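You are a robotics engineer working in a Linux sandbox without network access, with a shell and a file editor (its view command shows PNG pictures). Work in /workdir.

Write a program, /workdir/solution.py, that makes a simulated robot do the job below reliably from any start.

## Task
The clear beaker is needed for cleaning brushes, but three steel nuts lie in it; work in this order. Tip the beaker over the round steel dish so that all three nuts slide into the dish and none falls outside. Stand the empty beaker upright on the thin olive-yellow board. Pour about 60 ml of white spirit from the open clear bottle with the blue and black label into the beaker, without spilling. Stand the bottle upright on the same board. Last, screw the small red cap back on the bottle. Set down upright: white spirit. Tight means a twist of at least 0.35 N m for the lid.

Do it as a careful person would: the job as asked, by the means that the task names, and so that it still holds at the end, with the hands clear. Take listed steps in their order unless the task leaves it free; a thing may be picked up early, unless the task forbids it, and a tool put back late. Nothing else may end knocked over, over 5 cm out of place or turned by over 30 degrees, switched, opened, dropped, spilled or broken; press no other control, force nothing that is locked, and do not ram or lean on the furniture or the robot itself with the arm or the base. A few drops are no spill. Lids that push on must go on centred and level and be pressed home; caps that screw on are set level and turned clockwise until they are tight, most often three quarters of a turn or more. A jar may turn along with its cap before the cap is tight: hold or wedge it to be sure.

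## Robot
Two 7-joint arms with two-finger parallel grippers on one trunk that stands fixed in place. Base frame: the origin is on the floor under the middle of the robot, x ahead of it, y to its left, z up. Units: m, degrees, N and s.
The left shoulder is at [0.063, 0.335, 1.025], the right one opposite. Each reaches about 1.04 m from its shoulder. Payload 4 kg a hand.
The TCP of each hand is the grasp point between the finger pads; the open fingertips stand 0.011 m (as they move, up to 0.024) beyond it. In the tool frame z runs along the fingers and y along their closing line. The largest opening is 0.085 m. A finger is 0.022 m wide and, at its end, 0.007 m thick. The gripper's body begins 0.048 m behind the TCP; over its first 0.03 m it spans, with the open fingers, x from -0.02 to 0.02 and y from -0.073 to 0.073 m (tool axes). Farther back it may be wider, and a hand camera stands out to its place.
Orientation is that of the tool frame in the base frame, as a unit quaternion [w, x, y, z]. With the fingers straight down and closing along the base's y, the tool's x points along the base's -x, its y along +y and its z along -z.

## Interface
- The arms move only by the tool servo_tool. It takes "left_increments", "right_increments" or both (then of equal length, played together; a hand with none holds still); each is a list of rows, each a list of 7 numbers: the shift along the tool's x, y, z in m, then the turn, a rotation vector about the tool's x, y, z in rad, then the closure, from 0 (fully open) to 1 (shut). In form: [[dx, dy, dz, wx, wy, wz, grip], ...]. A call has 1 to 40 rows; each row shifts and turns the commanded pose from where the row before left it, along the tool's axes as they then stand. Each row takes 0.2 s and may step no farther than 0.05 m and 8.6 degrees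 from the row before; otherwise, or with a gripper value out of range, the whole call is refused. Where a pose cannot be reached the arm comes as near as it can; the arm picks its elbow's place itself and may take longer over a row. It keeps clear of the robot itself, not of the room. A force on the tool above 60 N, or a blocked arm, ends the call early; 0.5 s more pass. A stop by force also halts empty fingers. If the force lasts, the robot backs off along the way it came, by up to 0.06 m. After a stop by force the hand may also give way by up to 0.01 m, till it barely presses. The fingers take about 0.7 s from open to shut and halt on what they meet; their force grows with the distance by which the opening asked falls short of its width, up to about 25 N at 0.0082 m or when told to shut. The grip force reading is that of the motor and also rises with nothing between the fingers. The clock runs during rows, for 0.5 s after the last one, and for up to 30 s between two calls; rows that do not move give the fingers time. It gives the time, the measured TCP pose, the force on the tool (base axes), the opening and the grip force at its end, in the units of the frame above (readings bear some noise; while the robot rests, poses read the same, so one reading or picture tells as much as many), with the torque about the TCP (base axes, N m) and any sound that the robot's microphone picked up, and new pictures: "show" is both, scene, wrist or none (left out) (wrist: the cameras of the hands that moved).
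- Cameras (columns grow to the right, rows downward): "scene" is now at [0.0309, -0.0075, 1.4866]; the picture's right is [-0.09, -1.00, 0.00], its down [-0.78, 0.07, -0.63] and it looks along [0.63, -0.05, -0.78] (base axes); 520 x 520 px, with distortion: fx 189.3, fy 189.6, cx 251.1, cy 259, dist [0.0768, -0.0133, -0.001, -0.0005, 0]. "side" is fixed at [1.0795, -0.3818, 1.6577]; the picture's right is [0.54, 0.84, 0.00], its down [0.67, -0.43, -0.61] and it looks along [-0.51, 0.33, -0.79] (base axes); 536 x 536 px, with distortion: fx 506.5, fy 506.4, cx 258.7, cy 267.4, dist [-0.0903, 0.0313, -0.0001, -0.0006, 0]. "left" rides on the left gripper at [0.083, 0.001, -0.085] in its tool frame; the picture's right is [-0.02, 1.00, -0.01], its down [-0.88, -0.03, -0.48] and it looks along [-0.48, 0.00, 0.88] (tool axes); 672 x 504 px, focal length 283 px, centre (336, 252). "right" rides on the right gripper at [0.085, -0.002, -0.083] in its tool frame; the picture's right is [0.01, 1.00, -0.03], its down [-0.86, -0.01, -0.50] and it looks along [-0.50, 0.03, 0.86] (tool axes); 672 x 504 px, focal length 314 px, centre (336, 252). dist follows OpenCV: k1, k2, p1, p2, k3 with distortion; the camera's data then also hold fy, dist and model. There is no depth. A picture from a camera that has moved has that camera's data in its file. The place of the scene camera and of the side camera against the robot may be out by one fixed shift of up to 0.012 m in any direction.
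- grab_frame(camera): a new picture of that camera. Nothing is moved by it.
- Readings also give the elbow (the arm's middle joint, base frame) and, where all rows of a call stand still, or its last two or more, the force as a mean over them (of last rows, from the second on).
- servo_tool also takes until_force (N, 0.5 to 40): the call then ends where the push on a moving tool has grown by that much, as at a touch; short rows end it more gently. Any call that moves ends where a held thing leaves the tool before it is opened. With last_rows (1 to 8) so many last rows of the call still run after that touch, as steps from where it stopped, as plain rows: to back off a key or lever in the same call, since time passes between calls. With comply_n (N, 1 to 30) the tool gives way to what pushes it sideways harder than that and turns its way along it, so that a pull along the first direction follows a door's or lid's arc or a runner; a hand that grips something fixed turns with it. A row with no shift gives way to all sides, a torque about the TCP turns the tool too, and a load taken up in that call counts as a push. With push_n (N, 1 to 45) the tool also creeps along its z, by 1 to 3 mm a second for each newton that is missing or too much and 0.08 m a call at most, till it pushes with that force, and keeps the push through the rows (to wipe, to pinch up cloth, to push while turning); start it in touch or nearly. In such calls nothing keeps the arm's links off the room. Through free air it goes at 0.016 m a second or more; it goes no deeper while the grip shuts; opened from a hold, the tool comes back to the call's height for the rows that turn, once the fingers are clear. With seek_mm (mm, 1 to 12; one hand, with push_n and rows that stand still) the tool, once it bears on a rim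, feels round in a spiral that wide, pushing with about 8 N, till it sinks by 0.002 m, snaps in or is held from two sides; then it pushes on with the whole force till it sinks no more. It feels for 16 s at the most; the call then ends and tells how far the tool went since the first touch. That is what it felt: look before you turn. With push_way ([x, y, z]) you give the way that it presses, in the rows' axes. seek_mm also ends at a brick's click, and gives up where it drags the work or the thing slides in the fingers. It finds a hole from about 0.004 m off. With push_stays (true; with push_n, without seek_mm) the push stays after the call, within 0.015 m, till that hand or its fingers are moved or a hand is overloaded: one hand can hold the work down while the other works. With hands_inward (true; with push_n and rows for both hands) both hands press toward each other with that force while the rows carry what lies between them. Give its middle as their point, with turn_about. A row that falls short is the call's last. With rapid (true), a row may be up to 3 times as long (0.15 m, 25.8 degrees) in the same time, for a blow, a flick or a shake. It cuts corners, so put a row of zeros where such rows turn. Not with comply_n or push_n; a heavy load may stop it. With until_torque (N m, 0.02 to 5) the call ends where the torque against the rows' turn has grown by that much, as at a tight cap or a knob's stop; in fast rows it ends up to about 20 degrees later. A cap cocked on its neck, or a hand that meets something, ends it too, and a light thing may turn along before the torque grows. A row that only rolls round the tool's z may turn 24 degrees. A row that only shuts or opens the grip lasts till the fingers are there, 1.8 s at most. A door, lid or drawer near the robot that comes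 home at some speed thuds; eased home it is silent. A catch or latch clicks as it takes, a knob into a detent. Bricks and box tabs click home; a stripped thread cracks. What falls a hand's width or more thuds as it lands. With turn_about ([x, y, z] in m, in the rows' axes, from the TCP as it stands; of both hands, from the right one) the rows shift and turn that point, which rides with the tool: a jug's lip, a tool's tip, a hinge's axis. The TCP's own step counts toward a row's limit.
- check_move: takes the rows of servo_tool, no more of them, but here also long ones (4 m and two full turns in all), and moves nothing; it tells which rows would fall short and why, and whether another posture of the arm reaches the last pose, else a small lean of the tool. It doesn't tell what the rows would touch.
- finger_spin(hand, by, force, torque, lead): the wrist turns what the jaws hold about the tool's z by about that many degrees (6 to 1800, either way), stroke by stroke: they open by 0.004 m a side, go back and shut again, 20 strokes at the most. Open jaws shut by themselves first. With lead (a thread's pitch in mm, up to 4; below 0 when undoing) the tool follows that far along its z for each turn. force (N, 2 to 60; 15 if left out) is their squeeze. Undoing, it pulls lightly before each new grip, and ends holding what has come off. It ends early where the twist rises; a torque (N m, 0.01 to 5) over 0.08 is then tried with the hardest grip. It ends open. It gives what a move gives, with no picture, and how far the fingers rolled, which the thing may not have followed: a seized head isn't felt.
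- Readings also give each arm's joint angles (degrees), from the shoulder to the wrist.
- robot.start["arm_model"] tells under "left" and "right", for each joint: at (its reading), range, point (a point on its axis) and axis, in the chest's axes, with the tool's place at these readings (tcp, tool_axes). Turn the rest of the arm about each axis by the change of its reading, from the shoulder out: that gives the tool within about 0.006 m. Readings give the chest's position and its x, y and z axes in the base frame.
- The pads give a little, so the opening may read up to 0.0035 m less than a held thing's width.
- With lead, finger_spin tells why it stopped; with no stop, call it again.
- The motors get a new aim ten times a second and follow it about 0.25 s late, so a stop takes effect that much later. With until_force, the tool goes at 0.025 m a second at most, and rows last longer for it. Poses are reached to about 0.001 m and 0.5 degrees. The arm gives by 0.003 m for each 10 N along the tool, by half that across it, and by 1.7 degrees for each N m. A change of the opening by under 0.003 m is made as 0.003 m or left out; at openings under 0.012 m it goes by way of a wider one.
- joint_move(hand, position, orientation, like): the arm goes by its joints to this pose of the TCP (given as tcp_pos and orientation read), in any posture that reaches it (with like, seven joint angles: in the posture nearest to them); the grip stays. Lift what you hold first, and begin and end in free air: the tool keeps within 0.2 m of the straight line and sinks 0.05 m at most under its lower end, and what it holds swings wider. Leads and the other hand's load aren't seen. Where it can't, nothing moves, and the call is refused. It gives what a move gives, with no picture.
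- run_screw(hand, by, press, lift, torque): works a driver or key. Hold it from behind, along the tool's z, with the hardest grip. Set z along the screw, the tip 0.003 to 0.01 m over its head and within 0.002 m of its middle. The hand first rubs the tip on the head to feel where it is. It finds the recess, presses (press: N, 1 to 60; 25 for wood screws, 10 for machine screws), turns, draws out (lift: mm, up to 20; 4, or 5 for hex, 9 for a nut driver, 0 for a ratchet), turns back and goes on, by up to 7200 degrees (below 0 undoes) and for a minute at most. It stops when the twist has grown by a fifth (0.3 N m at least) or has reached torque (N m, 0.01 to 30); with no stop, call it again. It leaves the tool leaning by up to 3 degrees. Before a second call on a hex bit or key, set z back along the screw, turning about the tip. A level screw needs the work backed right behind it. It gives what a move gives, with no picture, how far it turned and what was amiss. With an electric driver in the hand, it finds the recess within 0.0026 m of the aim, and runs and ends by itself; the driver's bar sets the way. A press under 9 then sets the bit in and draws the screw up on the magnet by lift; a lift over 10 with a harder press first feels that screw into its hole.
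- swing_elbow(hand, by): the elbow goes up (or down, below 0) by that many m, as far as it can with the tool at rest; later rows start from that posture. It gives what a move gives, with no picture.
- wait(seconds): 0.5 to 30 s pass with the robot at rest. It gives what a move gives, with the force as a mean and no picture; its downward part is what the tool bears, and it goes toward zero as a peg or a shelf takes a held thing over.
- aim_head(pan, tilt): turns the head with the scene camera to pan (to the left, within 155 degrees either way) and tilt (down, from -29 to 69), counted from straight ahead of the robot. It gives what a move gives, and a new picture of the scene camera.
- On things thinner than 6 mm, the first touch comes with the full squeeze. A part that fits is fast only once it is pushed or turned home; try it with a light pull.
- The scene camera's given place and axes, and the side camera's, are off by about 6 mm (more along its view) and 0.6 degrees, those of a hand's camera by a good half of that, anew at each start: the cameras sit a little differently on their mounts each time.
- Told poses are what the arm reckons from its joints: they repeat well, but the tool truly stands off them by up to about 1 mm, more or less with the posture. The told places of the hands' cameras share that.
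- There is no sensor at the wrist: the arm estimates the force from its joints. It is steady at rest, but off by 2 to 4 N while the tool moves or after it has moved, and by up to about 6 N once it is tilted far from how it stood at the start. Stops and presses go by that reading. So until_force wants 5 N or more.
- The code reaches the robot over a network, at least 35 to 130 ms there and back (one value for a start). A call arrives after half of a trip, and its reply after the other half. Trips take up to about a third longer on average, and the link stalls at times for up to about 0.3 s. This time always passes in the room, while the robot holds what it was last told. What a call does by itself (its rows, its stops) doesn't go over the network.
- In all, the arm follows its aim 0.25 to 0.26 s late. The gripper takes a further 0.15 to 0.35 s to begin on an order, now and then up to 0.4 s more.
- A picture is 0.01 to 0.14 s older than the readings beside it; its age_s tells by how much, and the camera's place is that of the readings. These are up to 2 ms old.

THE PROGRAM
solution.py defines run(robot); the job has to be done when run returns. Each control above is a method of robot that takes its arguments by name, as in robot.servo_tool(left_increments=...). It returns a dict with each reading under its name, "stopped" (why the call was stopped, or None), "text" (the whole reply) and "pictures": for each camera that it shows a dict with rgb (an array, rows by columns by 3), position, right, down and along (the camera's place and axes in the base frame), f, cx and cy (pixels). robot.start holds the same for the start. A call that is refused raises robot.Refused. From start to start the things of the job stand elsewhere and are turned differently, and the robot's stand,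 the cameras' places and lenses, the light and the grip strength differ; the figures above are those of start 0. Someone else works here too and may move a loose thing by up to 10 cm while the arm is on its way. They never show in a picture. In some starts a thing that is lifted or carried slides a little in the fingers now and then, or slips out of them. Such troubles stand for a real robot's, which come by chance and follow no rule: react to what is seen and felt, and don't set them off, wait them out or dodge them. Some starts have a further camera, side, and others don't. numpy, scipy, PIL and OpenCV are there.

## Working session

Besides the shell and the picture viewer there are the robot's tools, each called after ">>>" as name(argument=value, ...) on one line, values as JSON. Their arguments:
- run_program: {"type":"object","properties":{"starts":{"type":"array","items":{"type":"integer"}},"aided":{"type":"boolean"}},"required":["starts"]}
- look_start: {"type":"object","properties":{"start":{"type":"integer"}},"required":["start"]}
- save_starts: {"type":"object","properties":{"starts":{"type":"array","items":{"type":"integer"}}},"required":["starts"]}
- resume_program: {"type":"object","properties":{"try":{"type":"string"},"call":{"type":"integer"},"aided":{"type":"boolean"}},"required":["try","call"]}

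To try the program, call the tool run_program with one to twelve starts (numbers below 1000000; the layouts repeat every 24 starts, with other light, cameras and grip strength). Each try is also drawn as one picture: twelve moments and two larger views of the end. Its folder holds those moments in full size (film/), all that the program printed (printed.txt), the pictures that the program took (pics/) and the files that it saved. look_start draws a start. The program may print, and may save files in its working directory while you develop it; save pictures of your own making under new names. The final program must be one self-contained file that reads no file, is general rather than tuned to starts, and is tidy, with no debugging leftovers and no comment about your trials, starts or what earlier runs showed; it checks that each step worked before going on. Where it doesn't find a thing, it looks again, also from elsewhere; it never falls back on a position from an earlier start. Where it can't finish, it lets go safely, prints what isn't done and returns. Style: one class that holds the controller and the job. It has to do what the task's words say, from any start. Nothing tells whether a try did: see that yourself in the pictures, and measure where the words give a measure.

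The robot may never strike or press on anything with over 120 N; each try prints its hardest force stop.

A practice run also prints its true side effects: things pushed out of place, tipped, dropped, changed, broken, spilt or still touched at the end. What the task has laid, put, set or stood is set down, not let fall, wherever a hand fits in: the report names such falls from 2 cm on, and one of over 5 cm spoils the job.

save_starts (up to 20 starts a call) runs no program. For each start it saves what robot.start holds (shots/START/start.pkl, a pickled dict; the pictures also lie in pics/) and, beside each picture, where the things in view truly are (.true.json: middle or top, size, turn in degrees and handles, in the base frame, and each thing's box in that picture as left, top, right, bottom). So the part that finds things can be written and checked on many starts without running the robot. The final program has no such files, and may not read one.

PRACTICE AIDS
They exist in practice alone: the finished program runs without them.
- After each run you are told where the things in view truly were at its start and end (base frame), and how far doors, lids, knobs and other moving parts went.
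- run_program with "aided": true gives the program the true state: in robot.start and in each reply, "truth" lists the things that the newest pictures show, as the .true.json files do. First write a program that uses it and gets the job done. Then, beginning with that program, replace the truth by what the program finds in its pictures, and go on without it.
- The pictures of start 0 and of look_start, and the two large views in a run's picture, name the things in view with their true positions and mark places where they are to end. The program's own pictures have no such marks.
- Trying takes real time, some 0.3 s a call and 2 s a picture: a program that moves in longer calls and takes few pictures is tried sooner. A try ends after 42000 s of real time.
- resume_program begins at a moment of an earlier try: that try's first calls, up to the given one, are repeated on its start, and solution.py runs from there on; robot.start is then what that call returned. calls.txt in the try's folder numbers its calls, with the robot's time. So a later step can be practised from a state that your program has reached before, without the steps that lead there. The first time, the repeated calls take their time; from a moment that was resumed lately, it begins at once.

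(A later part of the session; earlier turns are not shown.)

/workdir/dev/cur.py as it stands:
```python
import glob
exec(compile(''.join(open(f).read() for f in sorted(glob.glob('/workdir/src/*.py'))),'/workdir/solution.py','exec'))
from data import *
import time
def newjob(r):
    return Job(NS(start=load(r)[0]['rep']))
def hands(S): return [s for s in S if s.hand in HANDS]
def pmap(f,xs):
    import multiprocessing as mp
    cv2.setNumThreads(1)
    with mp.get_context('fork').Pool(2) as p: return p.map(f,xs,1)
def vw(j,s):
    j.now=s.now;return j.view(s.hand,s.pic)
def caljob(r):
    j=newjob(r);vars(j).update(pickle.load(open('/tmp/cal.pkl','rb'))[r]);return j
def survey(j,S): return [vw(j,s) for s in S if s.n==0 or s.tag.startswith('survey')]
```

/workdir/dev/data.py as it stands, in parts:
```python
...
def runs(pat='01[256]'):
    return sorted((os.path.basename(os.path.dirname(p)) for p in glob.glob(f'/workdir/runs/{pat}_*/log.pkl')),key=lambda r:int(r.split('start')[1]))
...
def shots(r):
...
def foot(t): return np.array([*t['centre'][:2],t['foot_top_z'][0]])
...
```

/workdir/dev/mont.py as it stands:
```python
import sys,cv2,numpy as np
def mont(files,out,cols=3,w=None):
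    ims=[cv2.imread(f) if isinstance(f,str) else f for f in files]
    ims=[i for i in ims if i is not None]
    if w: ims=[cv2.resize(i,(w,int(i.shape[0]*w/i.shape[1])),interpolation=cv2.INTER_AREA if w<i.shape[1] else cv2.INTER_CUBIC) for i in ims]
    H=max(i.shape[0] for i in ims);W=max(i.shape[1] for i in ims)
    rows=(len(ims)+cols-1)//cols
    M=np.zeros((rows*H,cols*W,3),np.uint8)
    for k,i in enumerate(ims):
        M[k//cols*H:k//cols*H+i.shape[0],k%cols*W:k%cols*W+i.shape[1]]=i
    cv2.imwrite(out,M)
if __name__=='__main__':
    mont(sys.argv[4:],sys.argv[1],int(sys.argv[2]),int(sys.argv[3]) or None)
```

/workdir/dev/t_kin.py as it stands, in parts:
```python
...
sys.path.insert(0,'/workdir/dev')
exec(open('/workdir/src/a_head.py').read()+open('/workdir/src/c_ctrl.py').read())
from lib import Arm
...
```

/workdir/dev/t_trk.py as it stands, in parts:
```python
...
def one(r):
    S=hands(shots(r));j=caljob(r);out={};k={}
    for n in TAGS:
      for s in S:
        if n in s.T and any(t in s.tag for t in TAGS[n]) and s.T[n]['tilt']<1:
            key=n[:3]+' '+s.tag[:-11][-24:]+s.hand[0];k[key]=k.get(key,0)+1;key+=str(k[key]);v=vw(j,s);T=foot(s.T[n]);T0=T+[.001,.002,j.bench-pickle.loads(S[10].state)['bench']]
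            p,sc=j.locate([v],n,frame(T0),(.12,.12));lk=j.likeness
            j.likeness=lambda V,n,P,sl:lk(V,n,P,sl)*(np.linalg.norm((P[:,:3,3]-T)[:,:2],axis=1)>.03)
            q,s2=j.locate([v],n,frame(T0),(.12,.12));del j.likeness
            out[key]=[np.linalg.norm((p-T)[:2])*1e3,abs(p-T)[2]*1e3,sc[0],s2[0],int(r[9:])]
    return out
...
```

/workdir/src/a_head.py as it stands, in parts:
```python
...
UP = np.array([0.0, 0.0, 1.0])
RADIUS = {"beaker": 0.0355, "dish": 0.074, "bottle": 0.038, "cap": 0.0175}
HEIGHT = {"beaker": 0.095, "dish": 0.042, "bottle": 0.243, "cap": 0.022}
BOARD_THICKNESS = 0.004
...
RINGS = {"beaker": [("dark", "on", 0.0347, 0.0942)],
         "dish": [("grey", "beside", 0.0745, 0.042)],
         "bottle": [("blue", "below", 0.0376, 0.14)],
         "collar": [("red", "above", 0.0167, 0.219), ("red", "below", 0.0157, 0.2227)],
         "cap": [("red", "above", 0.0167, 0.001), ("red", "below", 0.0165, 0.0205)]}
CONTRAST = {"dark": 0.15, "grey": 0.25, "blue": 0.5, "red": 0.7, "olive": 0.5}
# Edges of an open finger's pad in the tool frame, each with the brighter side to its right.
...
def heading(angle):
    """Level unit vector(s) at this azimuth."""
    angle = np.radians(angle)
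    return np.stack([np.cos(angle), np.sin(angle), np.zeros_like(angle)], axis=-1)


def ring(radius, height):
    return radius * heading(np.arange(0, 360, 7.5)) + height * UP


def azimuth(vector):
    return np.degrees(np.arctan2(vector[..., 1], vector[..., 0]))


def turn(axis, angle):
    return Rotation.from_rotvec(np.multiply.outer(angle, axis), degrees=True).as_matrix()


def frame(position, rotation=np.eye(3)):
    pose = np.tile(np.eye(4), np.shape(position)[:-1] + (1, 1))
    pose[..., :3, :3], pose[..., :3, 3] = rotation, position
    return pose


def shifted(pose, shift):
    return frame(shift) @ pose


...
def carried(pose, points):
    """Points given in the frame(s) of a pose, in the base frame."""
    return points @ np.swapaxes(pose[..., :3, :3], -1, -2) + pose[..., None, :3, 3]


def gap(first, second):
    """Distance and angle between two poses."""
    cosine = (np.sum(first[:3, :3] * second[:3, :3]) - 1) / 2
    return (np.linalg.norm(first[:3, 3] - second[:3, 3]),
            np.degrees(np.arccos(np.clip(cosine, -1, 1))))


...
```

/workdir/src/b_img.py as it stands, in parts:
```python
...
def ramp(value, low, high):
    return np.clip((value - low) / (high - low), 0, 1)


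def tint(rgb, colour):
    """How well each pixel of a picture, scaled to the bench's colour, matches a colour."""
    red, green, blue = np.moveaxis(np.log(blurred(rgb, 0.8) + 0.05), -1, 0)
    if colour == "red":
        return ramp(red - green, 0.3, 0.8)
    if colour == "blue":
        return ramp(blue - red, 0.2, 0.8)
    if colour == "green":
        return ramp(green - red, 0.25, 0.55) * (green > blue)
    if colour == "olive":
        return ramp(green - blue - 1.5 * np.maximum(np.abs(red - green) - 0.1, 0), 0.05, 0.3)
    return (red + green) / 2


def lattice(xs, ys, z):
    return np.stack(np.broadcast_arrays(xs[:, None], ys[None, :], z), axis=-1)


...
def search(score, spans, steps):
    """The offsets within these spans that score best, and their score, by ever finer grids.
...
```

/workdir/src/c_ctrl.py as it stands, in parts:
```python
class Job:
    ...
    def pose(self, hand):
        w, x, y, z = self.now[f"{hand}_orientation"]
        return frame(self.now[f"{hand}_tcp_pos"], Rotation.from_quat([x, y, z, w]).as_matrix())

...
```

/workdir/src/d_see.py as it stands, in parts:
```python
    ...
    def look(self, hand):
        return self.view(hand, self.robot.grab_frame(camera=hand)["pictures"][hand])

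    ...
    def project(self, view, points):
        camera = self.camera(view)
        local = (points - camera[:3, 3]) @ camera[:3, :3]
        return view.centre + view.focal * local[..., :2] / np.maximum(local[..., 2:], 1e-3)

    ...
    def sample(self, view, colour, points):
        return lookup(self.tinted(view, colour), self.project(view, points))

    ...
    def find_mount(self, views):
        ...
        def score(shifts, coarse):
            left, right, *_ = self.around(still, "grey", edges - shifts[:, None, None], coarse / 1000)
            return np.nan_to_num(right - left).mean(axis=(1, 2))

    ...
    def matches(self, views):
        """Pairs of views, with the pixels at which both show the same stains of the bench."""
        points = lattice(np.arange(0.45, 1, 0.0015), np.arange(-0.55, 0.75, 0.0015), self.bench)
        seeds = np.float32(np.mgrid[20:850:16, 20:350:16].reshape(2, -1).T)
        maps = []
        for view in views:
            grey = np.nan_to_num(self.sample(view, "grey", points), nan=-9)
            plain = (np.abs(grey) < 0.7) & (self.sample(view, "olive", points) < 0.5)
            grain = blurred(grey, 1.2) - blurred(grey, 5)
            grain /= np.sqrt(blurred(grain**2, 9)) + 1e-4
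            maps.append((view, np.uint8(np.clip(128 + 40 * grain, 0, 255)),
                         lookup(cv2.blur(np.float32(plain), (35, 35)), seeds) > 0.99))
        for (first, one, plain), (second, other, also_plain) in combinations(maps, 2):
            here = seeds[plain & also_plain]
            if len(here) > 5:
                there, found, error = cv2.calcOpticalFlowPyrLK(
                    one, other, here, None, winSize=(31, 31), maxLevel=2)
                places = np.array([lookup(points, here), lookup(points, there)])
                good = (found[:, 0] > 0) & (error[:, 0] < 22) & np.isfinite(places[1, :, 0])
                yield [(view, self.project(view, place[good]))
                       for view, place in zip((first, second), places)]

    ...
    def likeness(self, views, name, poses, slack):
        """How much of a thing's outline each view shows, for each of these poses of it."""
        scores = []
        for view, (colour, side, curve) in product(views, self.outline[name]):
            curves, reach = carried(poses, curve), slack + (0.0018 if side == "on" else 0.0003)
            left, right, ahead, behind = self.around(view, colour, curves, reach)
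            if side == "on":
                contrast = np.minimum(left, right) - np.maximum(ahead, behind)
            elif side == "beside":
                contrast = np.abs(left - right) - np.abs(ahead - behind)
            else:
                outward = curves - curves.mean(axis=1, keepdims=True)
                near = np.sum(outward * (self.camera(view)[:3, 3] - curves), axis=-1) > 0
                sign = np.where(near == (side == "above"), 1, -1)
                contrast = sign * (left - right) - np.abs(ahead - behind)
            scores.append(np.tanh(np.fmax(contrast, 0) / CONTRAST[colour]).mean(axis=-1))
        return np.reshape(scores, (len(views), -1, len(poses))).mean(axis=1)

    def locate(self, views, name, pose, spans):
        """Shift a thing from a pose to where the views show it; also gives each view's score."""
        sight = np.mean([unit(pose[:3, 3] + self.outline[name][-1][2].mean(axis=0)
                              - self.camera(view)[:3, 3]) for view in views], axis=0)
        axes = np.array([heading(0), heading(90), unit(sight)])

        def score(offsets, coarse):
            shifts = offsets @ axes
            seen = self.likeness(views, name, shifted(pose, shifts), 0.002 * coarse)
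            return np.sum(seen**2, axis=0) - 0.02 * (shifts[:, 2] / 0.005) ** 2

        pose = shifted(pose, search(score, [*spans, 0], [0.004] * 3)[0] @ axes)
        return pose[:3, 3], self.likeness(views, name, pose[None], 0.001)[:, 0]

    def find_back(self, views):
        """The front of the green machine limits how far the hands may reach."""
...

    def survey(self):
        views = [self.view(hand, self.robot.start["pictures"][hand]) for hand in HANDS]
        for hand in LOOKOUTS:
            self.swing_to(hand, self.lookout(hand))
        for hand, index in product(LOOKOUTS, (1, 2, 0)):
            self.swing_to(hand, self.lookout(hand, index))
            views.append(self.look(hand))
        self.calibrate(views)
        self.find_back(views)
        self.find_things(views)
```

```bash
cd /workdir/dev && echo "def truebench(S): return [foot(s.T['board'])[2] for s in S if 'board' in s.T][0]" >> cur.py && sed -i "s/pickle.loads(S\[10\].state)\['bench'\]/truebench(S)/" t_trk.py && python3 t_trk.py 2>&1 | tail -22
```

```text
bea pty_beaker/take/approachl2 xy 1.7 11:4 17:3 13:3 | z 2 | sc 0.56 29:0.29 10:0.37 5:0.40 | false 0.29 0.46
bea pty_beaker/take/approachl3 xy 1.9 8:81 21:4 17:4 | z 2 | sc 0.69 29:0.44 8:0.48 23:0.56 | false 0.27 0.48
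bea tand_beaker/put_on_boardl1 xy 1.6 11:4 17:4 21:4 | z 2 | sc 0.58 29:0.46 11:0.46 21:0.50 | false 0.23 0.31
bea pour/watch_beakerl1 xy 2.2 22:68 11:9 13:6 | z 3 | sc 0.47 19:0.34 13:0.37 22:0.37 | false 0.27 0.37
bea pour/bring_overl1 xy 1.9 19:109 22:68 11:9 | z 3 | sc 0.42 6:0.32 1:0.33 12:0.33 | false 0.27 0.37
bea pour/bring_overr1 xy 1.8 21:116 11:4 6:4 | z 3 | sc 0.62 21:0.17 9:0.43 12:0.46 | false 0.19 0.28
bea pour/bring_overl2 xy 2.3 19:110 17:96 22:67 | z 3 | sc 0.42 15:0.30 20:0.32 6:0.32 | false 0.27 0.37
bea pour/bring_overr2 xy 71.2 16:172 19:126 12:122 | z 6 | sc 0.18 28:0.10 29:0.11 12:0.14 | false 0.16 0.33
dis empty_beaker/bring_overl1 xy 104.2 15:134 28:124 1:120 | z 5 | sc 0.76 5:0.56 29:0.61 4:0.69 | false 0.73 0.91
dis empty_beaker/bring_overr1 xy 165.4 9:177 23:172 17:168 | z 6 | sc 0.00 1:0.00 3:0.00 5:0.00 | false 0.00 0.41
dis empty_beaker/bring_overl2 xy 2.5 10:164 20:158 21:150 | z 5 | sc 0.43 15:0.30 23:0.31 29:0.32 | false 0.36 0.61
dis empty_beaker/bring_overr2 xy 165.4 23:174 9:172 5:165 | z 6 | sc 0.00 1:0.00 3:0.00 5:0.00 | false 0.00 0.39
bot pour/take/approachr1 xy 1.1 13:3 29:3 8:2 | z 5 | sc 0.60 19:0.28 3:0.28 0:0.30 | false 0.10 0.19
bot pour/take/approachr2 xy 1.5 29:11 16:4 8:4 | z 4 | sc 0.68 29:0.24 20:0.25 8:0.26 | false 0.16 0.23
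bot pour/take/approachr3 xy 1.2 12:3 13:3 8:3 | z 4 | sc 0.60 28:0.20 0:0.21 29:0.23 | false 0.11 0.18
bot tand_bottle/put_on_boardr1 xy 1.7 29:8 20:6 28:4 | z 3 | sc 0.66 20:0.27 28:0.27 0:0.28 | false 0.15 0.29
bot cap_bottle/approachl1 xy 0.9 11:2 15:2 29:2 | z 6 | sc 0.46 19:0.18 28:0.22 8:0.23 | false 0.10 0.12
bot cap_bottle/approachl2 xy 1.9 0:34 20:8 13:8 | z 3 | sc 0.64 8:0.23 20:0.28 29:0.29 | false 0.17 0.48
bot cap_bottle/approachl3 xy 0.9 16:5 13:3 0:2 | z 4 | sc 0.59 16:0.20 29:0.20 8:0.22 | false 0.12 0.19
cap cap_bottle/take_capr1 xy 1.1 13:5 0:2 29:2 | z 6 | sc 0.41 12:0.31 23:0.32 8:0.34 | false 0.05 0.06
cap cap_bottle/take_capr2 xy 1.0 13:5 0:2 8:2 | z 6 | sc 0.38 12:0.32 16:0.33 28:0.33 | false 0.05 0.06
cap cap_bottle/take_capr3 xy 1.1 13:4 16:2 0:2 | z 4 | sc 0.39 28:0.33 16:0.33 23:0.34 | false 0.05 0.07
```

```bash
cd /workdir/dev && cat >> cur.py <<'EOF'
def draw(j,v,items,txt=''):
    im=np.uint8(np.clip(v.rgb/j.white[v.hand]*140,0,255))[...,::-1].copy()
    for n,P,col in items:
        for *_,c in j.outline[n]:
            for p in j.project(v,carried(P,c))[::2]:
                if abs(p).max()<2000: cv2.circle(im,np.int32(p*16),22,col,-1,cv2.LINE_AA,4)
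    cv2.putText(im,txt,(5,495),0,.7,(0,255,255),2);return im
def pick(r,tag,hand,k=0):
    r=[x for x in runs() if x.endswith('start%d'%r)][-1] if isinstance(r,int) else r
    S=hands(shots(r));s=[s for s in S if tag in s.tag and s.hand[0]==hand][k];j=caljob(r);return j,s,vw(j,s)
from mont import mont
EOF
cat > t6.py <<'EOF'
from cur import *
A=[]
for r,tag,h,k,n in eval(sys.argv[1]):
    j,s,v=pick(r,tag,h,k);T=foot(s.T[n]);p,sc=j.locate([v],n,frame(T+[.001,.002,0]),(.12,.12));q,s2=j.locate([v],n,frame(T),(.008,.008))
    A.append(draw(j,v,[(n,frame(p),(0,0,255)),(n,frame(q),(0,255,0))],'%s %.2f local %.2f'%(r,sc[0],s2[0])))
mont(A,'/tmp/a.png',3,600)
EOF
python3 t6.py "[(8,'empty_beaker/take/app','l',2,'beaker'),(29,'empty_beaker/take/app','l',1,'beaker'),(22,'watch_beaker','l',0,'beaker'),(29,'pour/take/app','r',1,'bottle'),(28,'pour/take/app','r',2,'bottle'),(0,'cap_bottle/app','l',1,'bottle')]"
```

```text
(no output)
```

View /tmp/a.png

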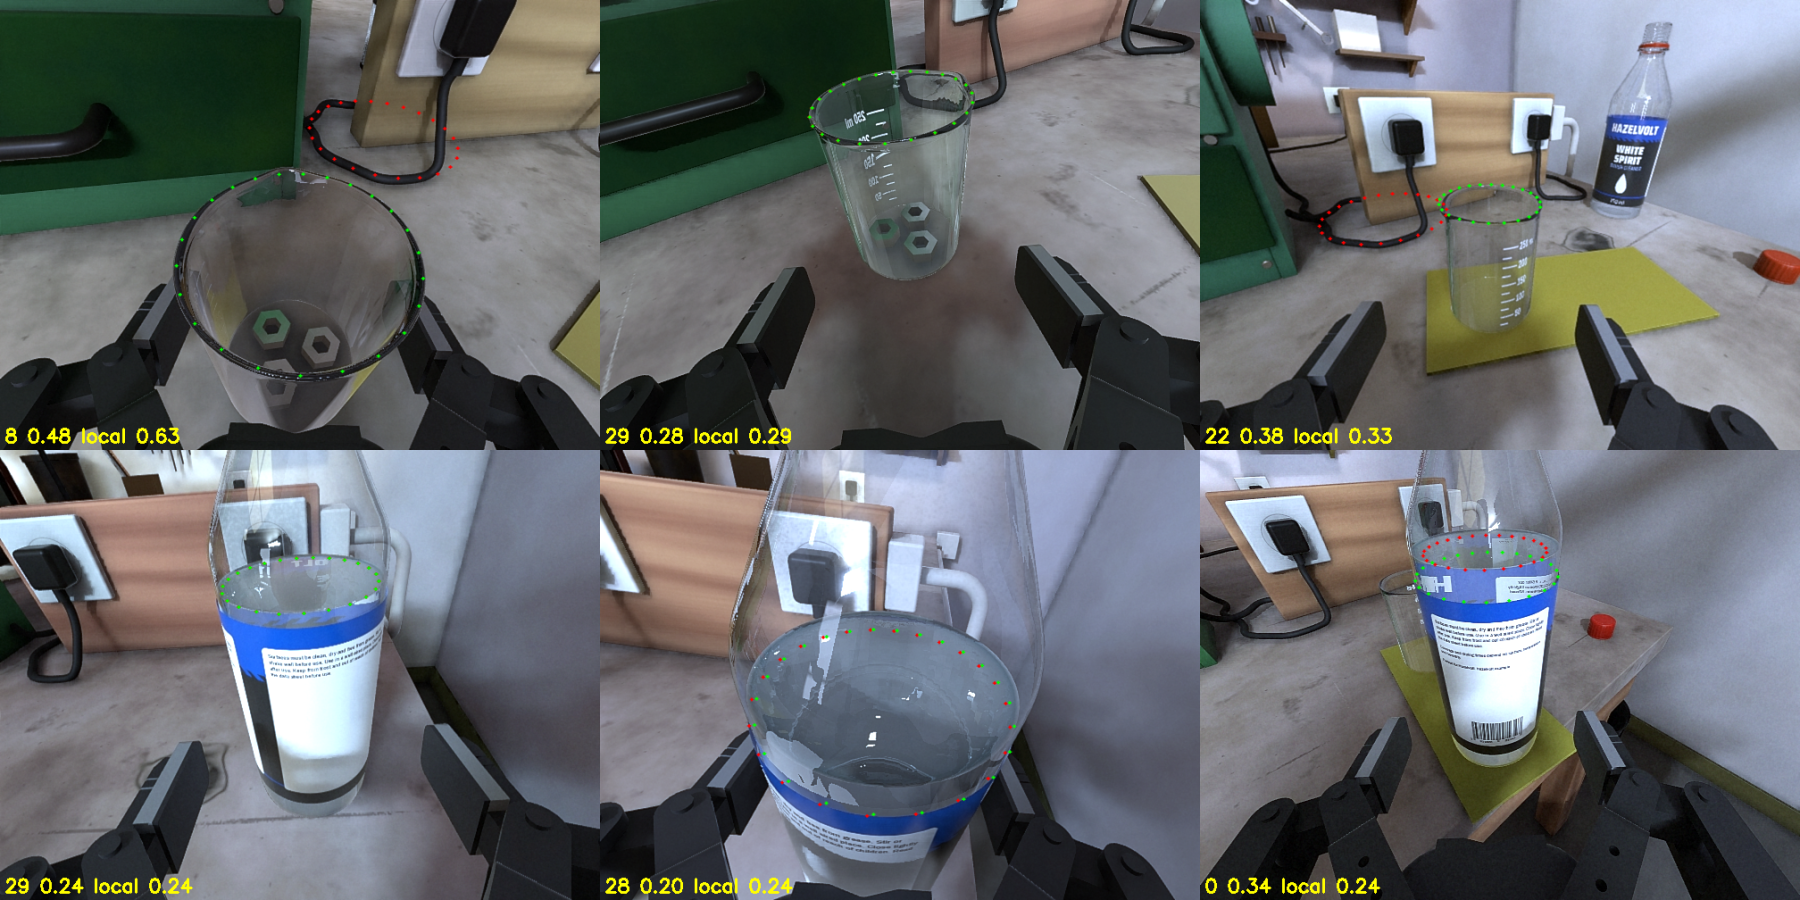

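```bash
cd /workdir && python3 - <<'EOF'
p='src/a_head.py';s=open(p).read()
s=s.replace('''[("blue", "below", 0.0376, 0.14)]''','''[("dark", "above", 0.0376, 0.018), ("blue", "below", 0.0376, 0.14)]''').replace('"blue": 0.5','"blue": 0.25').replace('("grey", "beside"','("dark", "beside"').replace('"dark": 0.15, "grey": 0.25','"dark": 0.2')
open(p,'w').write(s)
p='src/b_img.py';s=open(p).read()
s=s.replace("ramp(blue - red, 0.2, 0.8)","ramp(blue - red, 0.2, 1.5)").replace("return (red + green) / 2","return -(red + green) / 2")
open(p,'w').write(s)
p='src/d_see.py';s=open(p).read()
s=s.replace("np.minimum(left, right) - np.maximum(ahead, behind)","np.minimum(ahead, behind) - np.maximum(left, right)").replace('still, "grey"','still, "dark"').replace("nan_to_num(right - left)","nan_to_num(left - right)")
s=s.replace('''grey = np.nan_to_num(self.sample(view, "grey"''','''grey = np.nan_to_num(self.sample(view, "dark"''').replace("pose[None], 0.001)","pose[None], 0.0003)")
open(p,'w').write(s)
EOF
cd dev; cat > t7.py <<'EOF'
from cur import *
Z=np.arange(.010,.030,.001);o=[]
for r in (1,2,6,7,9,10,17,18,22):
  for k in (0,1):
    j,s,v=pick(r,'pour/take/app','r',k);j.outline['bottle']=j.outline['bottle'][1:];p,_=j.locate([v],'bottle',frame(foot(s.T['bottle'])),(.004,.004));q=[]
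    for z in Z: j.outline['x']=[('dark','above',ring(.0376,z))];q.append(j.likeness([v],'x',frame(p)[None],0)[0,0])
    o.append(q)
o=np.array(o);print(o[::2].mean(0).round(2),o[1::2].mean(0).round(2))
EOF
python3 t7.py
```

```text
[0.25 0.25 0.25 0.26 0.28 0.3  0.33 0.35 0.37 0.37 0.37 0.37 0.36 0.34 0.29 0.22 0.18 0.15 0.13 0.12] [0.11 0.09 0.09 0.09 0.09 0.09 0.1  0.11 0.13 0.17 0.25 0.36 0.38 0.38 0.36 0.32 0.25 0.2  0.15 0.13]
```

```bash
cd /workdir && sed -i 's/("dark", "above", 0.0376, 0.018)/("dark", "above", 0.0376, 0.022)/' src/a_head.py && cd dev && cat > t_trk.py <<'EOF'
from cur import *
TAGS={'beaker':['empty_beaker/take/approach/track/','watch_beaker','stand_beaker/put_on_board/track/','pour/bring_over/track'],'dish':['empty_beaker/bring_over/track'],'bottle':['pour/take/approach','cap_bottle/approach','stand_bottle/put_on_board/track/'],'cap':['take_cap/track']}
def one(r):
    S=hands(shots(r));j=caljob(r);out={};k={};rng=np.random.default_rng(int(r[9:]))
    for n in TAGS:
      for s in S:
        if n in s.T and any(t in s.tag for t in TAGS[n]) and s.T[n]['tilt']<1 and not(n=='dish' and s.hand=='right'):
            key=n[:3]+' '+s.tag[:-11][-18:]+s.hand[0];k[key]=k.get(key,0)+1;key+=str(k[key]);v=vw(j,s);T=foot(s.T[n]);T0=T+[.001,.002,j.bench-truebench(S)]
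            p,sc=j.locate([v],n,frame(T0),(.008,.008));q,s2=j.locate([v],n,frame(T0),(.1,.1))
            f=[j.locate([v],n,frame(T0+heading(rng.uniform(0,360))*rng.uniform(.035,.1)),(.008,.008))[1][0] for _ in range(3)]
            out[key]=[np.linalg.norm((p-T)[:2])*1e3,abs(p-T)[2]*1e3,sc[0],s2[0]/(sc[0]+1e-3),int(r[9:]),*f]
    return out
O=pmap(one,runs());pickle.dump(O,open('/tmp/trk.pkl','wb'))
for k in O[1]:
    a=np.array([o[k] for o in O if k in o]);i=np.argsort(-a[:,0])[:2];m=np.argsort(a[:,2])[:2]
    print(k,'xy %.1f'%np.median(a[:,0]),*['%d:%.0f'%(a[x,4],a[x,0]) for x in i],'z %.0f'%a[:,1].max(),'sc %.2f'%np.median(a[:,2]),*['%d:%.2f'%(a[x,4],a[x,2]) for x in m],'ratio %.1f'%a[:,3].max(),'moved',np.percentile(a[:,5:],[90,100]).round(2))
EOF
python3 t_trk.py 2>&1 | tail -21
```

```text
bea aker/take/approachl1 xy 1.6 17:4 11:4 z 3 sc 0.77 5:0.60 1:0.62 ratio 1.0 moved [0.09 0.12]
bea aker/take/approachl2 xy 1.7 11:4 17:3 z 2 sc 0.56 29:0.32 5:0.39 ratio 1.0 moved [0.14 0.27]
bea aker/take/approachl3 xy 1.7 21:5 17:4 z 2 sc 0.72 29:0.41 7:0.58 ratio 1.0 moved [0.12 0.25]
bea eaker/put_on_boardl1 xy 1.6 21:4 11:4 z 2 sc 0.56 21:0.49 11:0.49 ratio 1.0 moved [0.15 0.27]
bea pour/watch_beakerl1 xy 2.6 13:6 17:6 z 3 sc 0.47 19:0.32 22:0.34 ratio 1.1 moved [0.18 0.26]
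bea pour/bring_overl1 xy 2.4 11:10 17:6 z 3 sc 0.43 19:0.26 1:0.34 ratio 1.0 moved [0.15 0.26]
bea pour/bring_overr1 xy 1.8 21:5 11:4 z 4 sc 0.60 21:0.09 9:0.39 ratio 1.8 moved [0.13 0.2 ]
bea pour/bring_overl2 xy 2.6 2:7 17:6 z 4 sc 0.43 19:0.22 20:0.34 ratio 1.1 moved [0.16 0.23]
bea pour/bring_overr2 xy 1.9 12:16 9:11 z 6 sc 0.19 12:0.01 9:0.01 ratio 19.0 moved [0.09 0.16]
dis _beaker/bring_overl1 xy 1.6 29:4 16:4 z 2 sc 0.78 15:0.55 21:0.64 ratio 1.3 moved [0.28 0.39]
dis _beaker/bring_overl2 xy 2.3 29:6 6:6 z 5 sc 0.45 21:0.33 29:0.33 ratio 1.2 moved [0.23 0.3 ]
bot pour/take/approachr1 xy 1.6 19:3 13:3 z 4 sc 0.46 0:0.33 29:0.35 ratio 1.0 moved [0.15 0.17]
bot pour/take/approachr2 xy 1.1 13:3 19:3 z 2 sc 0.56 20:0.36 0:0.37 ratio 1.0 moved [0.16 0.22]
bot pour/take/approachr3 xy 1.0 8:3 20:3 z 4 sc 0.33 0:0.13 3:0.14 ratio 1.0 moved [0.12 0.17]
bot ottle/put_on_boardr1 xy 1.0 28:3 2:2 z 2 sc 0.53 0:0.36 8:0.37 ratio 1.0 moved [0.16 0.25]
bot ap_bottle/approachl1 xy 1.0 12:2 9:2 z 5 sc 0.47 19:0.30 28:0.32 ratio 1.0 moved [0.13 0.19]
bot ap_bottle/approachl2 xy 1.3 13:7 16:3 z 3 sc 0.55 8:0.36 13:0.36 ratio 1.0 moved [0.16 0.19]
bot ap_bottle/approachl3 xy 1.0 16:19 13:13 z 4 sc 0.34 3:0.13 28:0.16 ratio 1.2 moved [0.14 0.18]
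cap ap_bottle/take_capr1 xy 1.1 13:5 0:2 z 6 sc 0.38 12:0.30 23:0.31 ratio 1.0 moved [0.04 0.05]
cap ap_bottle/take_capr2 xy 1.0 13:5 0:2 z 6 sc 0.37 16:0.31 28:0.32 ratio 1.0 moved [0.05 0.05]
cap ap_bottle/take_capr3 xy 1.1 13:4 16:2 z 4 sc 0.37 16:0.31 23:0.32 ratio 1.0 moved [0.04 0.05]
```

```bash
cd /workdir && python3 - <<'EOF'
p='src/d_see.py';s=open(p).read()
s+='''
    def check_load(self, hand):
        """Make sure that the load is still held, and see how it has slid in the fingers."""
        load, view = self.load[hand], self.look(hand)
        axis, closing = load.seat[:3, 2], np.array([0.0, 1.0, 0.0])
        pivot = carried(load.seat, self.outline[load.name][-1][2]).mean(axis=0)

        def seats(slips):
            shifts = slips[:, :2] @ [axis, np.cross(closing, axis)]
            return frame(pivot + shifts, turn(closing, slips[:, 2])) @ frame(-pivot) @ load.seat

        def score(slips, coarse):
            seen = self.likeness([view], load.name, view.tool @ seats(slips), 0.0015 * coarse)
            return seen[0] * np.exp(-np.sum((slips / [0.07, 0.015, 15]) ** 2, axis=1))

        slip, seen = search(score, [0.03, 0.003, 3], [0.003, 0.003, 3])
        if seen < 0.07 or self.now[f"{hand}_grip_width"] < 1.5 * RADIUS[load.name]:
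            raise RuntimeError(f"the {load.name} has slipped from the fingers")
        load.seat = seats(slip[None])[0]
        self.dbg = slip, seen
'''
open(p,'w').write(s)
EOF
cd dev; cat > t_hand.py <<'EOF'
from cur import *
def one(r):
    j=caljob(r);o=[];cur={}
    for s in hands(shots(r)):
        if 'check_load' in s.tag and s.state:
            L=pickle.loads(s.state)['load'][s.hand]
            if L and L.name in s.T:
                if 'lift' in s.tag: cur[s.hand]=L
                L=j.load[s.hand]=cur[s.hand];v=vw(j,s);j.look=lambda h:v
                try: j.check_load(s.hand)
                except RuntimeError: print(r,s.n,'lost',s.now[s.hand+'_grip_width']);continue
                t=s.T[L.name];P=j.pose(s.hand);c=carried(np.linalg.inv(P),np.array([t['centre']]))[0]-carried(L.seat,HEIGHT[L.name]/2*UP[None])[0]
                dt=t['tilt']-np.degrees(np.arccos(min(1,(P@L.seat)[2,2])))
                if np.linalg.norm(c[::2])>.004 or abs(dt)>2.5: print(r[9:],s.n,L.name,s.tag.split('/')[-3][:5],(c*1e3).round(),round(dt,1),(j.dbg[0]*[1e3,1e3,1]).round(1),round(j.dbg[1],2))
                o.append((L.name,[*c*1e3,dt,*j.dbg[0]*[1e3,1e3,1],j.dbg[1]]))
    return o
O=sum(pmap(one,runs()),[])
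for n in('beaker','bottle','cap'):
    a=np.array([x for m,x in O if m==n]);print(n,len(a),np.median(a,0).round(2),np.percentile(np.abs(a),90,axis=0).round(2),a[:,-1].min().round(2))
EOF
python3 t_hand.py | tail -40
```

```text
11 41 beaker carry [-0.  1. -4.] -1.1 [-3.2  3.8  2.2] 0.69
11 64 bottle lift [ 4.  1. -5.] -2.6 [-21.   -1.2   5.6] 0.26
11 67 bottle carry [ 4.  1. -6.] -6.0 [-1.  -0.4  2.5] 0.41
11 72 bottle bring [ 6.  1. -9.] 2.4 [-2.6 -0.8  2.8] 0.16
11 81 bottle carry [ 5.  0. -5.] -5.8 [ 3.2  1.  -3.2] 0.43
13 64 bottle lift [ 6. -2. -5.] -2.7 [-6.4 -3.8  2.8] 0.29
13 67 bottle carry [ 8. -2. -8.] -6.8 [-2.9 -1.4  4. ] 0.36
13 72 bottle bring [  9.   2. -10.] 2.9 [-1.  -0.3  3. ] 0.31
13 81 bottle carry [ 7. -2. -9.] -7.4 [ 0.4  0.  -2.6] 0.37
13 115 cap seat_ [ 3. -1. -4.] -0.1 [-0.6  0.9  1.5] 0.41
16 32 beaker bring [ 1. -2. -2.] 2.8 [-1.4  0.   2.2] 0.63
16 42 beaker carry [-1. -1. -3.] -2.8 [ 0.   0.  -0.5] 0.77
16 65 bottle lift [-0.  0. -4.] -3.7 [-0.3 -2.7  3.7] 0.2
16 69 bottle carry [-0.  1. -4.] -4.2 [-0.1 -0.4  0.5] 0.22
16 74 bottle bring [ 2.  0. -6.] 1.6 [-3.  -0.7  1.3] 0.22
16 82 bottle carry [-1.  0. -5.] -6.1 [ 2.5 -0.2  0.7] 0.17
18 65 bottle lift [ 3. -0. -6.] -3.8 [-4.  -3.9  3.9] 0.33
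18 69 bottle carry [ 3. -0. -6.] -4.8 [0.  0.1 1. ] 0.4
18 74 bottle bring [ 5.  0. -8.] 2.5 [-1.6 -1.1  3. ] 0.32
18 82 bottle carry [ 4.  1. -7.] -7.0 [ 0.2 -0.1 -0.8] 0.37
20 65 bottle lift [ 0.  1. -3.] -4.6 [-0.8 -2.5  4.7] 0.2
20 69 bottle carry [ 0.  1. -4.] -5.4 [-0.1  0.1  0.8] 0.19
20 74 bottle bring [ 3.  1. -7.] 2.1 [-4.  -1.4  1.3] 0.24
20 82 bottle carry [ 1.  1. -5.] -7.5 [2.4 0.5 0.9] 0.25
22 65 bottle lift [ 4. -0. -5.] -4.9 [-5.3 -4.6  5. ] 0.3
22 69 bottle carry [ 5. -1. -6.] -5.9 [-1.1 -0.4  0.7] 0.34
22 74 bottle bring [ 5. -0. -8.] 2.6 [-3.   0.4  2.5] 0.17
22 82 bottle carry [ 4. -0. -5.] -5.2 [ 2.1  1.5 -1.8] 0.36
22 109 cap lift [ 3. -0. -4.] -2.5 [-5.5  1.1 -2.4] 0.37
22 113 cap seat_ [ 1.  0. -1.] -4.1 [ 3.1 -0.9 -2.1] 0.38
23 84 bottle carry [ 4.  0. -5.] -5.5 [-1.6 -0.6  3.1] 0.39
23 89 bottle bring [ 4.  0. -5.] 1.8 [0.5 0.4 0. ] 0.32
23 97 bottle carry [ 3.  1. -6.] -5.5 [-0.6 -0.6  0. ] 0.46
29 65 bottle lift [-1. -0. -2.] -5.0 [ 0.7 -1.5  5.1] 0.22
29 69 bottle carry [ 0.  1. -5.] -7.1 [-2.4 -0.9  2.2] 0.21
29 74 bottle bring [ 3. -1. -5.] 1.8 [-1.6  0.5 -1.1] 0.28
29 82 bottle carry [-1. -0. -5.] -7.5 [3.  0.1 1.3] 0.25
beaker 103 [ 0.18  0.02 -2.21 -1.05 -0.44  0.    0.52  0.67] [1.48 1.9  4.13 2.76 2.1  2.41 2.2  0.79] 0.41
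bottle 86 [ 3.5  -0.03 -5.53 -4.46 -1.04 -0.54  1.52  0.28] [5.3  1.64 8.54 7.25 4.8  3.28 4.68 0.39] 0.15
cap 42 [ 0.57  0.   -1.47 -0.83 -0.4   0.   -0.2   0.37] [2.93 0.7  3.48 2.02 4.1  1.79 2.12 0.41] 0.3
```

```bash
cd /workdir && python3 - <<'EOF'
p='src/d_see.py';s=open(p).read()
s=s[:s.index('    def check_load')]+'''    def check_load(self, hand):
        """Make sure that the load is still held. Tells how far it has slid since the last look."""
        load, view = self.load[hand], self.look(hand)
        axis = load.seat[:3, 2]
        axes = np.array([axis, np.cross([0, 1, 0], axis)])

        def score(slips, coarse):
            poses = view.tool @ shifted(load.first_seat, slips @ axes)
            seen = self.likeness([view], load.name, poses, 0.0015 * coarse)[0]
            return seen * np.exp(-np.sum((slips / [0.08, 0.02]) ** 2, axis=1))

        slip, seen = search(score, [0.036, 0.009], [0.003, 0.003])
        if seen < 0.07 or self.now[f"{hand}_grip_width"] < 1.5 * RADIUS[load.name]:
            raise RuntimeError(f"the {load.name} has slipped from the fingers")
        before, load.seat = load.seat, shifted(load.first_seat, slip @ axes)
        self.dbg = slip, seen
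        return gap(before, load.seat)[0]
'''
open(p,'w').write(s)
EOF
cd dev; python3 - <<'EOF'
s=open('t_hand.py').read()
s=s.replace("cur[s.hand]=L\n","cur[s.hand]=L;L.first_seat=L.seat\n").replace("*[1e3,1e3,1]","*1e3").replace(">.004 or abs(dt)>2.5",">.0052")
open('t_hand.py','w').write(s)
EOF
python3 t_hand.py | tail -22
```

```text
12 64 bottle lift [ 9. -2. -6.] -0.2 [-9.4 -5.5] 0.16
12 72 bottle bring [12. -2. -7.] 0.3 [-10.8  -5.8] 0.14
12 81 bottle carry [ 5. -2. -5.] -0.1 [-9.5 -3.9] 0.15
15 109 cap lift [ 4.  0. -4.] -0.1 [-4.8  1.1] 0.33
17 113 cap seat_ [ 3.  0. -5.] -0.1 [-4.7  0.5] 0.37
28 65 bottle lift [11.  0. -8.] -0.1 [-12.8  -7.5] 0.16
28 69 bottle carry [12. -0. -9.] -0.1 [-13.6  -7.6] 0.16
28 82 bottle carry [13.  0. -9.] -0.3 [-14.6  -7.7] 0.16
8 65 bottle lift [ 7. -1. -5.] -0.2 [-7.4 -4.7] 0.15
11 64 bottle lift [ 4.  1. -9.] 3.0 [-21.6  -6.6] 0.24
11 67 bottle carry [ 2.  1. -6.] 1.8 [-20.5  -5. ] 0.2
11 81 bottle carry [ 4.  0. -7.] 1.8 [-21.4  -6.3] 0.21
20 65 bottle lift [10.  1. -6.] -0.1 [-10.5  -5. ] 0.16
20 82 bottle carry [13.  1. -9.] -0.1 [-14.7  -7. ] 0.14
22 82 bottle carry [ 2. -0. -8.] 0.8 [-6.5 -8. ] 0.17
22 109 cap lift [ 4. -0. -4.] -0.1 [-6.4  1.9] 0.37
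29 65 bottle lift [-5. -0.  4.] -0.1 [5.4 2.3] 0.16
29 69 bottle carry [ 5.  1. -4.] -0.2 [-5.7 -2.8] 0.14
29 82 bottle carry [-5. -0.  3.] -0.1 [5.6 2.7] 0.18
beaker 103 [ 0.05  0.02 -0.32 -0.03 -0.56 -0.6   0.62] [1.47 1.9  2.71 2.87 4.61 2.99 0.74] 0.33
bottle 86 [ 0.85 -0.03 -0.84 -0.11 -1.11 -1.15  0.19] [ 7.71  1.65  6.43  0.45 18.78  5.66  0.25] 0.1
cap 42 [ 0.78  0.   -1.87 -0.1  -1.68 -0.03  0.37] [2.98 0.7  3.87 0.3  4.68 1.72 0.41] 0.3
```

```bash
cd /workdir && python3 - <<'EOF'
p='src/d_see.py';s=open(p).read()
s=s[:s.index('    def check_load')]+'''    def check_load(self, hand):
        """Make sure that the load is still held. Tells how far it has slid since the last look."""
        load, view = self.load[hand], self.look(hand)
        slides = np.arange(-30, 81) / 2000
        seats = load.seat @ frame(-slides[:, None] * UP)
        seen = self.likeness([view], load.name, view.tool @ seats, 0.0005)[0]
        best = np.argmax(seen * np.where(slides == 0, 1.25, 1))
        if seen[best] < 0.07 or self.now[f"{hand}_grip_width"] < 1.5 * RADIUS[load.name]:
            raise RuntimeError(f"the {load.name} has slipped from the fingers")
        load.seat = seats[best]
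        self.dbg = slides[best:best+1], seen[best]
        return abs(slides[best])
'''
open(p,'w').write(s)
EOF
cd dev; sed -i 's/>.0052/>.0035/' t_hand.py; python3 t_hand.py | tail -22
```

```text
3 108 cap lift [ 5. -0. -6.] 0.0 [7.5] 0.39
3 112 cap seat_ [ 5.  0. -6.] -0.3 [0.] 0.39
12 64 bottle lift [-3. -2.  3.] -0.2 [-4.] 0.09
12 67 bottle carry [-4. -2.  3.] -0.2 [0.] 0.09
12 81 bottle carry [-4. -2.  1.] -0.1 [4.] 0.11
14 52 beaker carry [ 4. -2.  0.] 4.8 [2.5] 0.32
14 57 beaker carry [ 4. -2. -0.] 4.9 [0.] 0.32
14 65 beaker carry [ 5. -1. -0.] 4.9 [0.] 0.32
14 73 beaker carry [ 4. -2. -1.] 4.9 [0.] 0.34
16 82 bottle carry [-4.  0.  1.] -0.3 [-2.5] 0.16
15 32 beaker bring [ 25.  -2. -11.] -1.7 [33.5] 0.2
15 42 beaker carry [ 30.  -2. -17.] 0.8 [10.] 0.11
28 65 bottle lift [-3.  0.  3.] -0.1 [-4.] 0.1
28 69 bottle carry [-3. -0.  2.] -0.1 [0.] 0.09
28 74 bottle bring [-3.  1.  2.] -0.0 [0.] 0.11
28 82 bottle carry [-4.  0.  2.] -0.3 [0.] 0.09
beaker 103 [ 0.06  0.02  0.38 -0.03  0.    0.43] [1.96 1.9  1.95 2.87 2.5  0.59] 0.11
bottle 86 [-0.02 -0.03  0.59 -0.11  0.    0.19] [3.09 1.67 1.77 0.45 2.5  0.26] 0.09
cap 42 [ 0.05  0.   -0.1  -0.1   0.    0.38] [1.58 0.7  2.07 0.3  0.   0.42] 0.26
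```

```bash
cd /workdir/dev && cat > t8.py <<'EOF'
from cur import *
A=[]
for r,tag,h,k in eval(sys.argv[1]):
    j,s,v=pick(r,tag,h,k);L=pickle.loads(s.state)['load'][s.hand]
    A.append(draw(j,v,[(L.name,v.tool@L.seat,(0,255,0))],'%s'%r)[120:,130:530])
cv2.imwrite('/tmp/a.png',np.hstack(A))
EOF
python3 t8.py "[(28,'pour/take/lift','r',0),(12,'pour/take/lift','r',0),(13,'pour/take/lift','r',0),(22,'pour/bring_over/check','r',0)]"
```

```text
(no output)
```

View /tmp/a.png

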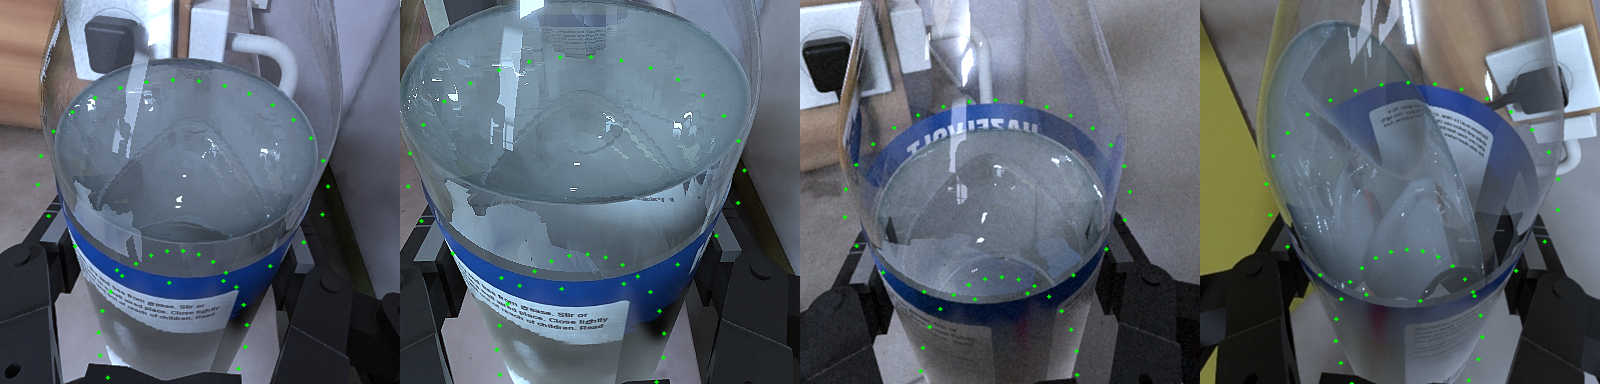

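```bash
cd /workdir && python3 - <<'EOF'
p='src/d_see.py';s=open(p).read()
s=s[:s.index('    def check_load')]+'''    def check_load(self, hand):
        """Make sure that the load is still held. Tells how far it has slid since the last look."""
        load, view, width = self.load[hand], self.look(hand), self.now[f"{hand}_grip_width"]
        squash = (width + 0.001) / (2 * RADIUS["bottle"]) if load.name == "bottle" else 1
        tool = view.tool @ np.diag([1, squash, 1, 1])
        axes = np.array([load.seat[:3, 2], np.cross([0, 1, 0], load.seat[:3, 2])])

        def score(slips, coarse):
            poses = tool @ shifted(load.seat, slips @ axes)
            seen = self.likeness([view], load.name, poses, 0.0015 * coarse + 0.0003)[0]
            return seen * np.exp(-np.sum((slips / [0.08, 0.02]) ** 2, axis=1))

        slip, seen = search(score, [0.036, 0.009], [0.003, 0.003])
        if seen < 0.07 or width < 1.5 * RADIUS[load.name]:
            raise RuntimeError(f"the {load.name} has slipped from the fingers")
        if seen < 1.25 * search(score, [0, 0], [0.0007, 0.0007])[1]:
            slip = np.zeros(2)
        load.seat = shifted(load.seat, slip @ axes)
        self.dbg = slip, seen
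        return np.linalg.norm(slip)
'''
open(p,'w').write(s)
EOF
cd dev; python3 t_hand.py | tail -22
```

```text
12 81 bottle carry [-4. -2.  1.] -0.1 [0. 0.] 0.15
14 42 beaker carry [ 2. -1.  4.] 5.8 [-2.   3.8] 0.57
14 47 beaker carry [ 2. -2.  3.] 4.8 [0. 0.] 0.56
14 52 beaker carry [ 2. -2.  3.] 4.8 [0. 0.] 0.53
14 57 beaker carry [ 2. -2.  3.] 4.9 [0. 0.] 0.6
14 65 beaker carry [ 3. -1.  3.] 4.9 [0. 0.] 0.61
14 73 beaker carry [ 3. -2.  3.] 4.9 [0. 0.] 0.61
8 65 bottle lift [-4. -1.  3.] -0.2 [4.5 1.5] 0.21
8 68 bottle carry [-4. -0.  4.] -0.2 [0. 0.] 0.2
8 73 bottle bring [-3. -1.  2.] -0.1 [0. 0.] 0.22
8 81 bottle carry [-3.  0.  3.] 0.8 [-3.8  1.1] 0.21
16 65 bottle lift [-4.  0.  2.] -0.1 [4.1 0.7] 0.23
16 69 bottle carry [-4.  1.  2.] -0.0 [0. 0.] 0.23
16 74 bottle bring [-4.  0.  1.] -0.1 [0. 0.] 0.24
16 82 bottle carry [-4.  0.  2.] -0.3 [0. 0.] 0.18
29 65 bottle lift [-5. -0.  4.] -0.1 [5.7 2.2] 0.23
29 69 bottle carry [-5.  1.  3.] -0.2 [0. 0.] 0.2
29 82 bottle carry [-6. -0.  3.] -0.1 [4.7 2.1] 0.24
beaker 103 [ 0.17  0.02  0.11 -0.03  0.    0.    0.62] [1.6  1.9  2.65 2.87 0.63 1.5  0.75] 0.33
bottle 86 [ 0.07 -0.03  0.79 -0.11  0.    0.    0.29] [3.58 1.66 2.23 0.45 1.26 0.34 0.38] 0.12
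cap 42 [ 0.05  0.    0.04 -0.1   0.    0.    0.39] [1.09 0.7  0.83 0.3  0.   0.   0.43] 0.32
```

```bash
cd /workdir && python3 - <<'EOF'
p='src/d_see.py';s=open(p).read()
s=s.replace("(width + 0.001)","(width + 0.0025)")
s=s.replace('''    def survey(self):''','''    def find_board(self, views):
        """Fit a rectangle round the largest olive patch on the bench."""
        top = self.bench + BOARD_THICKNESS
        grid = lattice(np.arange(0.35, 1.05, 0.0015), np.arange(-0.55, 0.4, 0.0015), top)
        votes = self.votes(views, "olive", grid)
        patches = cv2.medianBlur(np.uint8(votes >= max(2, votes.max() / 2)), 7)
        count, labels, sizes, _ = cv2.connectedComponentsWithStats(patches)
        if count < 2 or sizes[1:, 4].max() < 8000:
            raise LookupError("the board is not in sight")
        patch = grid[labels == 1 + np.argmax(sizes[1:, 4])]
        box = cv2.minAreaRect(np.float32(patch[:, :2] * 1000))
        middle, sides = np.array(box[:2]) / 1000
        self.board = SimpleNamespace(middle=np.append(middle, top), length=max(sides),
                                     width=min(sides), axis=heading(box[2] + 90 * np.argmax(sides)))
        corners = np.c_[cv2.boxPoints(box) / 1000 - middle, np.zeros(4)]
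        self.outline["board"] = [("olive", "beside", np.linspace(start, end, 14)[1:-1])
                                 for start, end in zip(corners, np.roll(corners, 1, axis=0))]

    def survey(self):''')
open(p,'w').write(s)
EOF
cd dev; python3 t_hand.py | tail -2; cat > t_brd.py <<'EOF'
from cur import *
def one(r):
    S=hands(shots(r));j=caljob(r);V=survey(j,S);j.find_board(V);j.find_back(V);t=[s.T['board'] for s in S if 'board' in s.T][0];b=j.board
    st=[pickle.loads(s.state) for s in S if s.state and s.n>15]
    o=[*(b.middle[:2]-t['centre'][:2])*1e3,(b.length-t['size'][1])*1e3,(b.width-t['size'][0])*1e3,(azimuth(b.axis)-t['yaw'])%180-90,(j.back[1]-st[0]['back'][1])*1e3 if st else 0]
    for tag,h in(('stand_beaker','right'),('stand_bottle','left')):
        c=[s for s in S if tag in s.tag and 'track_board' in s.tag and s.hand==h]
        if not c: o+=[np.nan]*3;continue
        v=vw(j,c[0]);p,sc=j.locate([v],'board',frame(b.middle),(.008,.008));q,s2=j.locate([v],'board',frame(b.middle),(.1,.1));o+=[np.linalg.norm(p-b.middle)*1e3,sc[0],s2[0]/sc[0]]
        if sc[0]<.3 or o[-1]>1.2: print(r,tag,np.round(o[-3:],2))
    return o
O=np.array(pmap(one,runs()));print(np.nanpercentile(O,[0,10,50,90,100],axis=0).round(2))
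EOF
python3 t_brd.py
```

```text
bottle 86 [ 0.09 -0.03  0.76 -0.11  0.    0.    0.28] [3.46 1.66 2.19 0.45 3.64 0.51 0.37] 0.13
cap 42 [ 0.05  0.    0.04 -0.1   0.    0.    0.39] [1.09 0.7  0.83 0.3  0.   0.   0.43] 0.32
016_start21 stand_bottle [15.1   0.15  1.91]
016_start14 stand_beaker [4.26 0.04 4.75]
[[ -3.14  -3.    -3.19 -23.48  -0.84  -9.33   0.51   0.04   1.     0.86   0.15   1.  ]
 [ -1.52  -1.75  -0.53   0.31  -0.45  -7.69   1.46   0.54   1.     1.28   0.39   1.  ]
 [ -0.23  -0.2    1.12   2.87   0.09   0.35   3.78   0.69   1.     1.83   0.6    1.  ]
 [  0.72   1.11   5.78   5.85   0.47  10.42   6.24   0.74   1.     4.34   0.72   1.  ]
 [241.34   7.23 107.83   6.67  17.83  19.76   7.01   0.79   4.75  15.1    0.78   1.91]]
```

```bash
cd /workdir/dev; cat > t9.py <<'EOF'
from cur import *
def one(r):
    S=hands(shots(r));j=caljob(r);V=survey(j,S)
    grid=lattice(np.arange(0.35,1.05,0.003),np.arange(-0.55,0.4,0.003),j.bench+.004)
    im=cv2.applyColorMap(np.uint8(j.votes(V,'olive',grid)*31),cv2.COLORMAP_TURBO)[::-1,::-1].copy();cv2.putText(im,r[9:],(5,225),0,.6,(255,255,255),2);return im
mont(pmap(one,runs()),'/tmp/a.png',9,200)
EOF
python3 t9.py
```

```text
(no output)
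```

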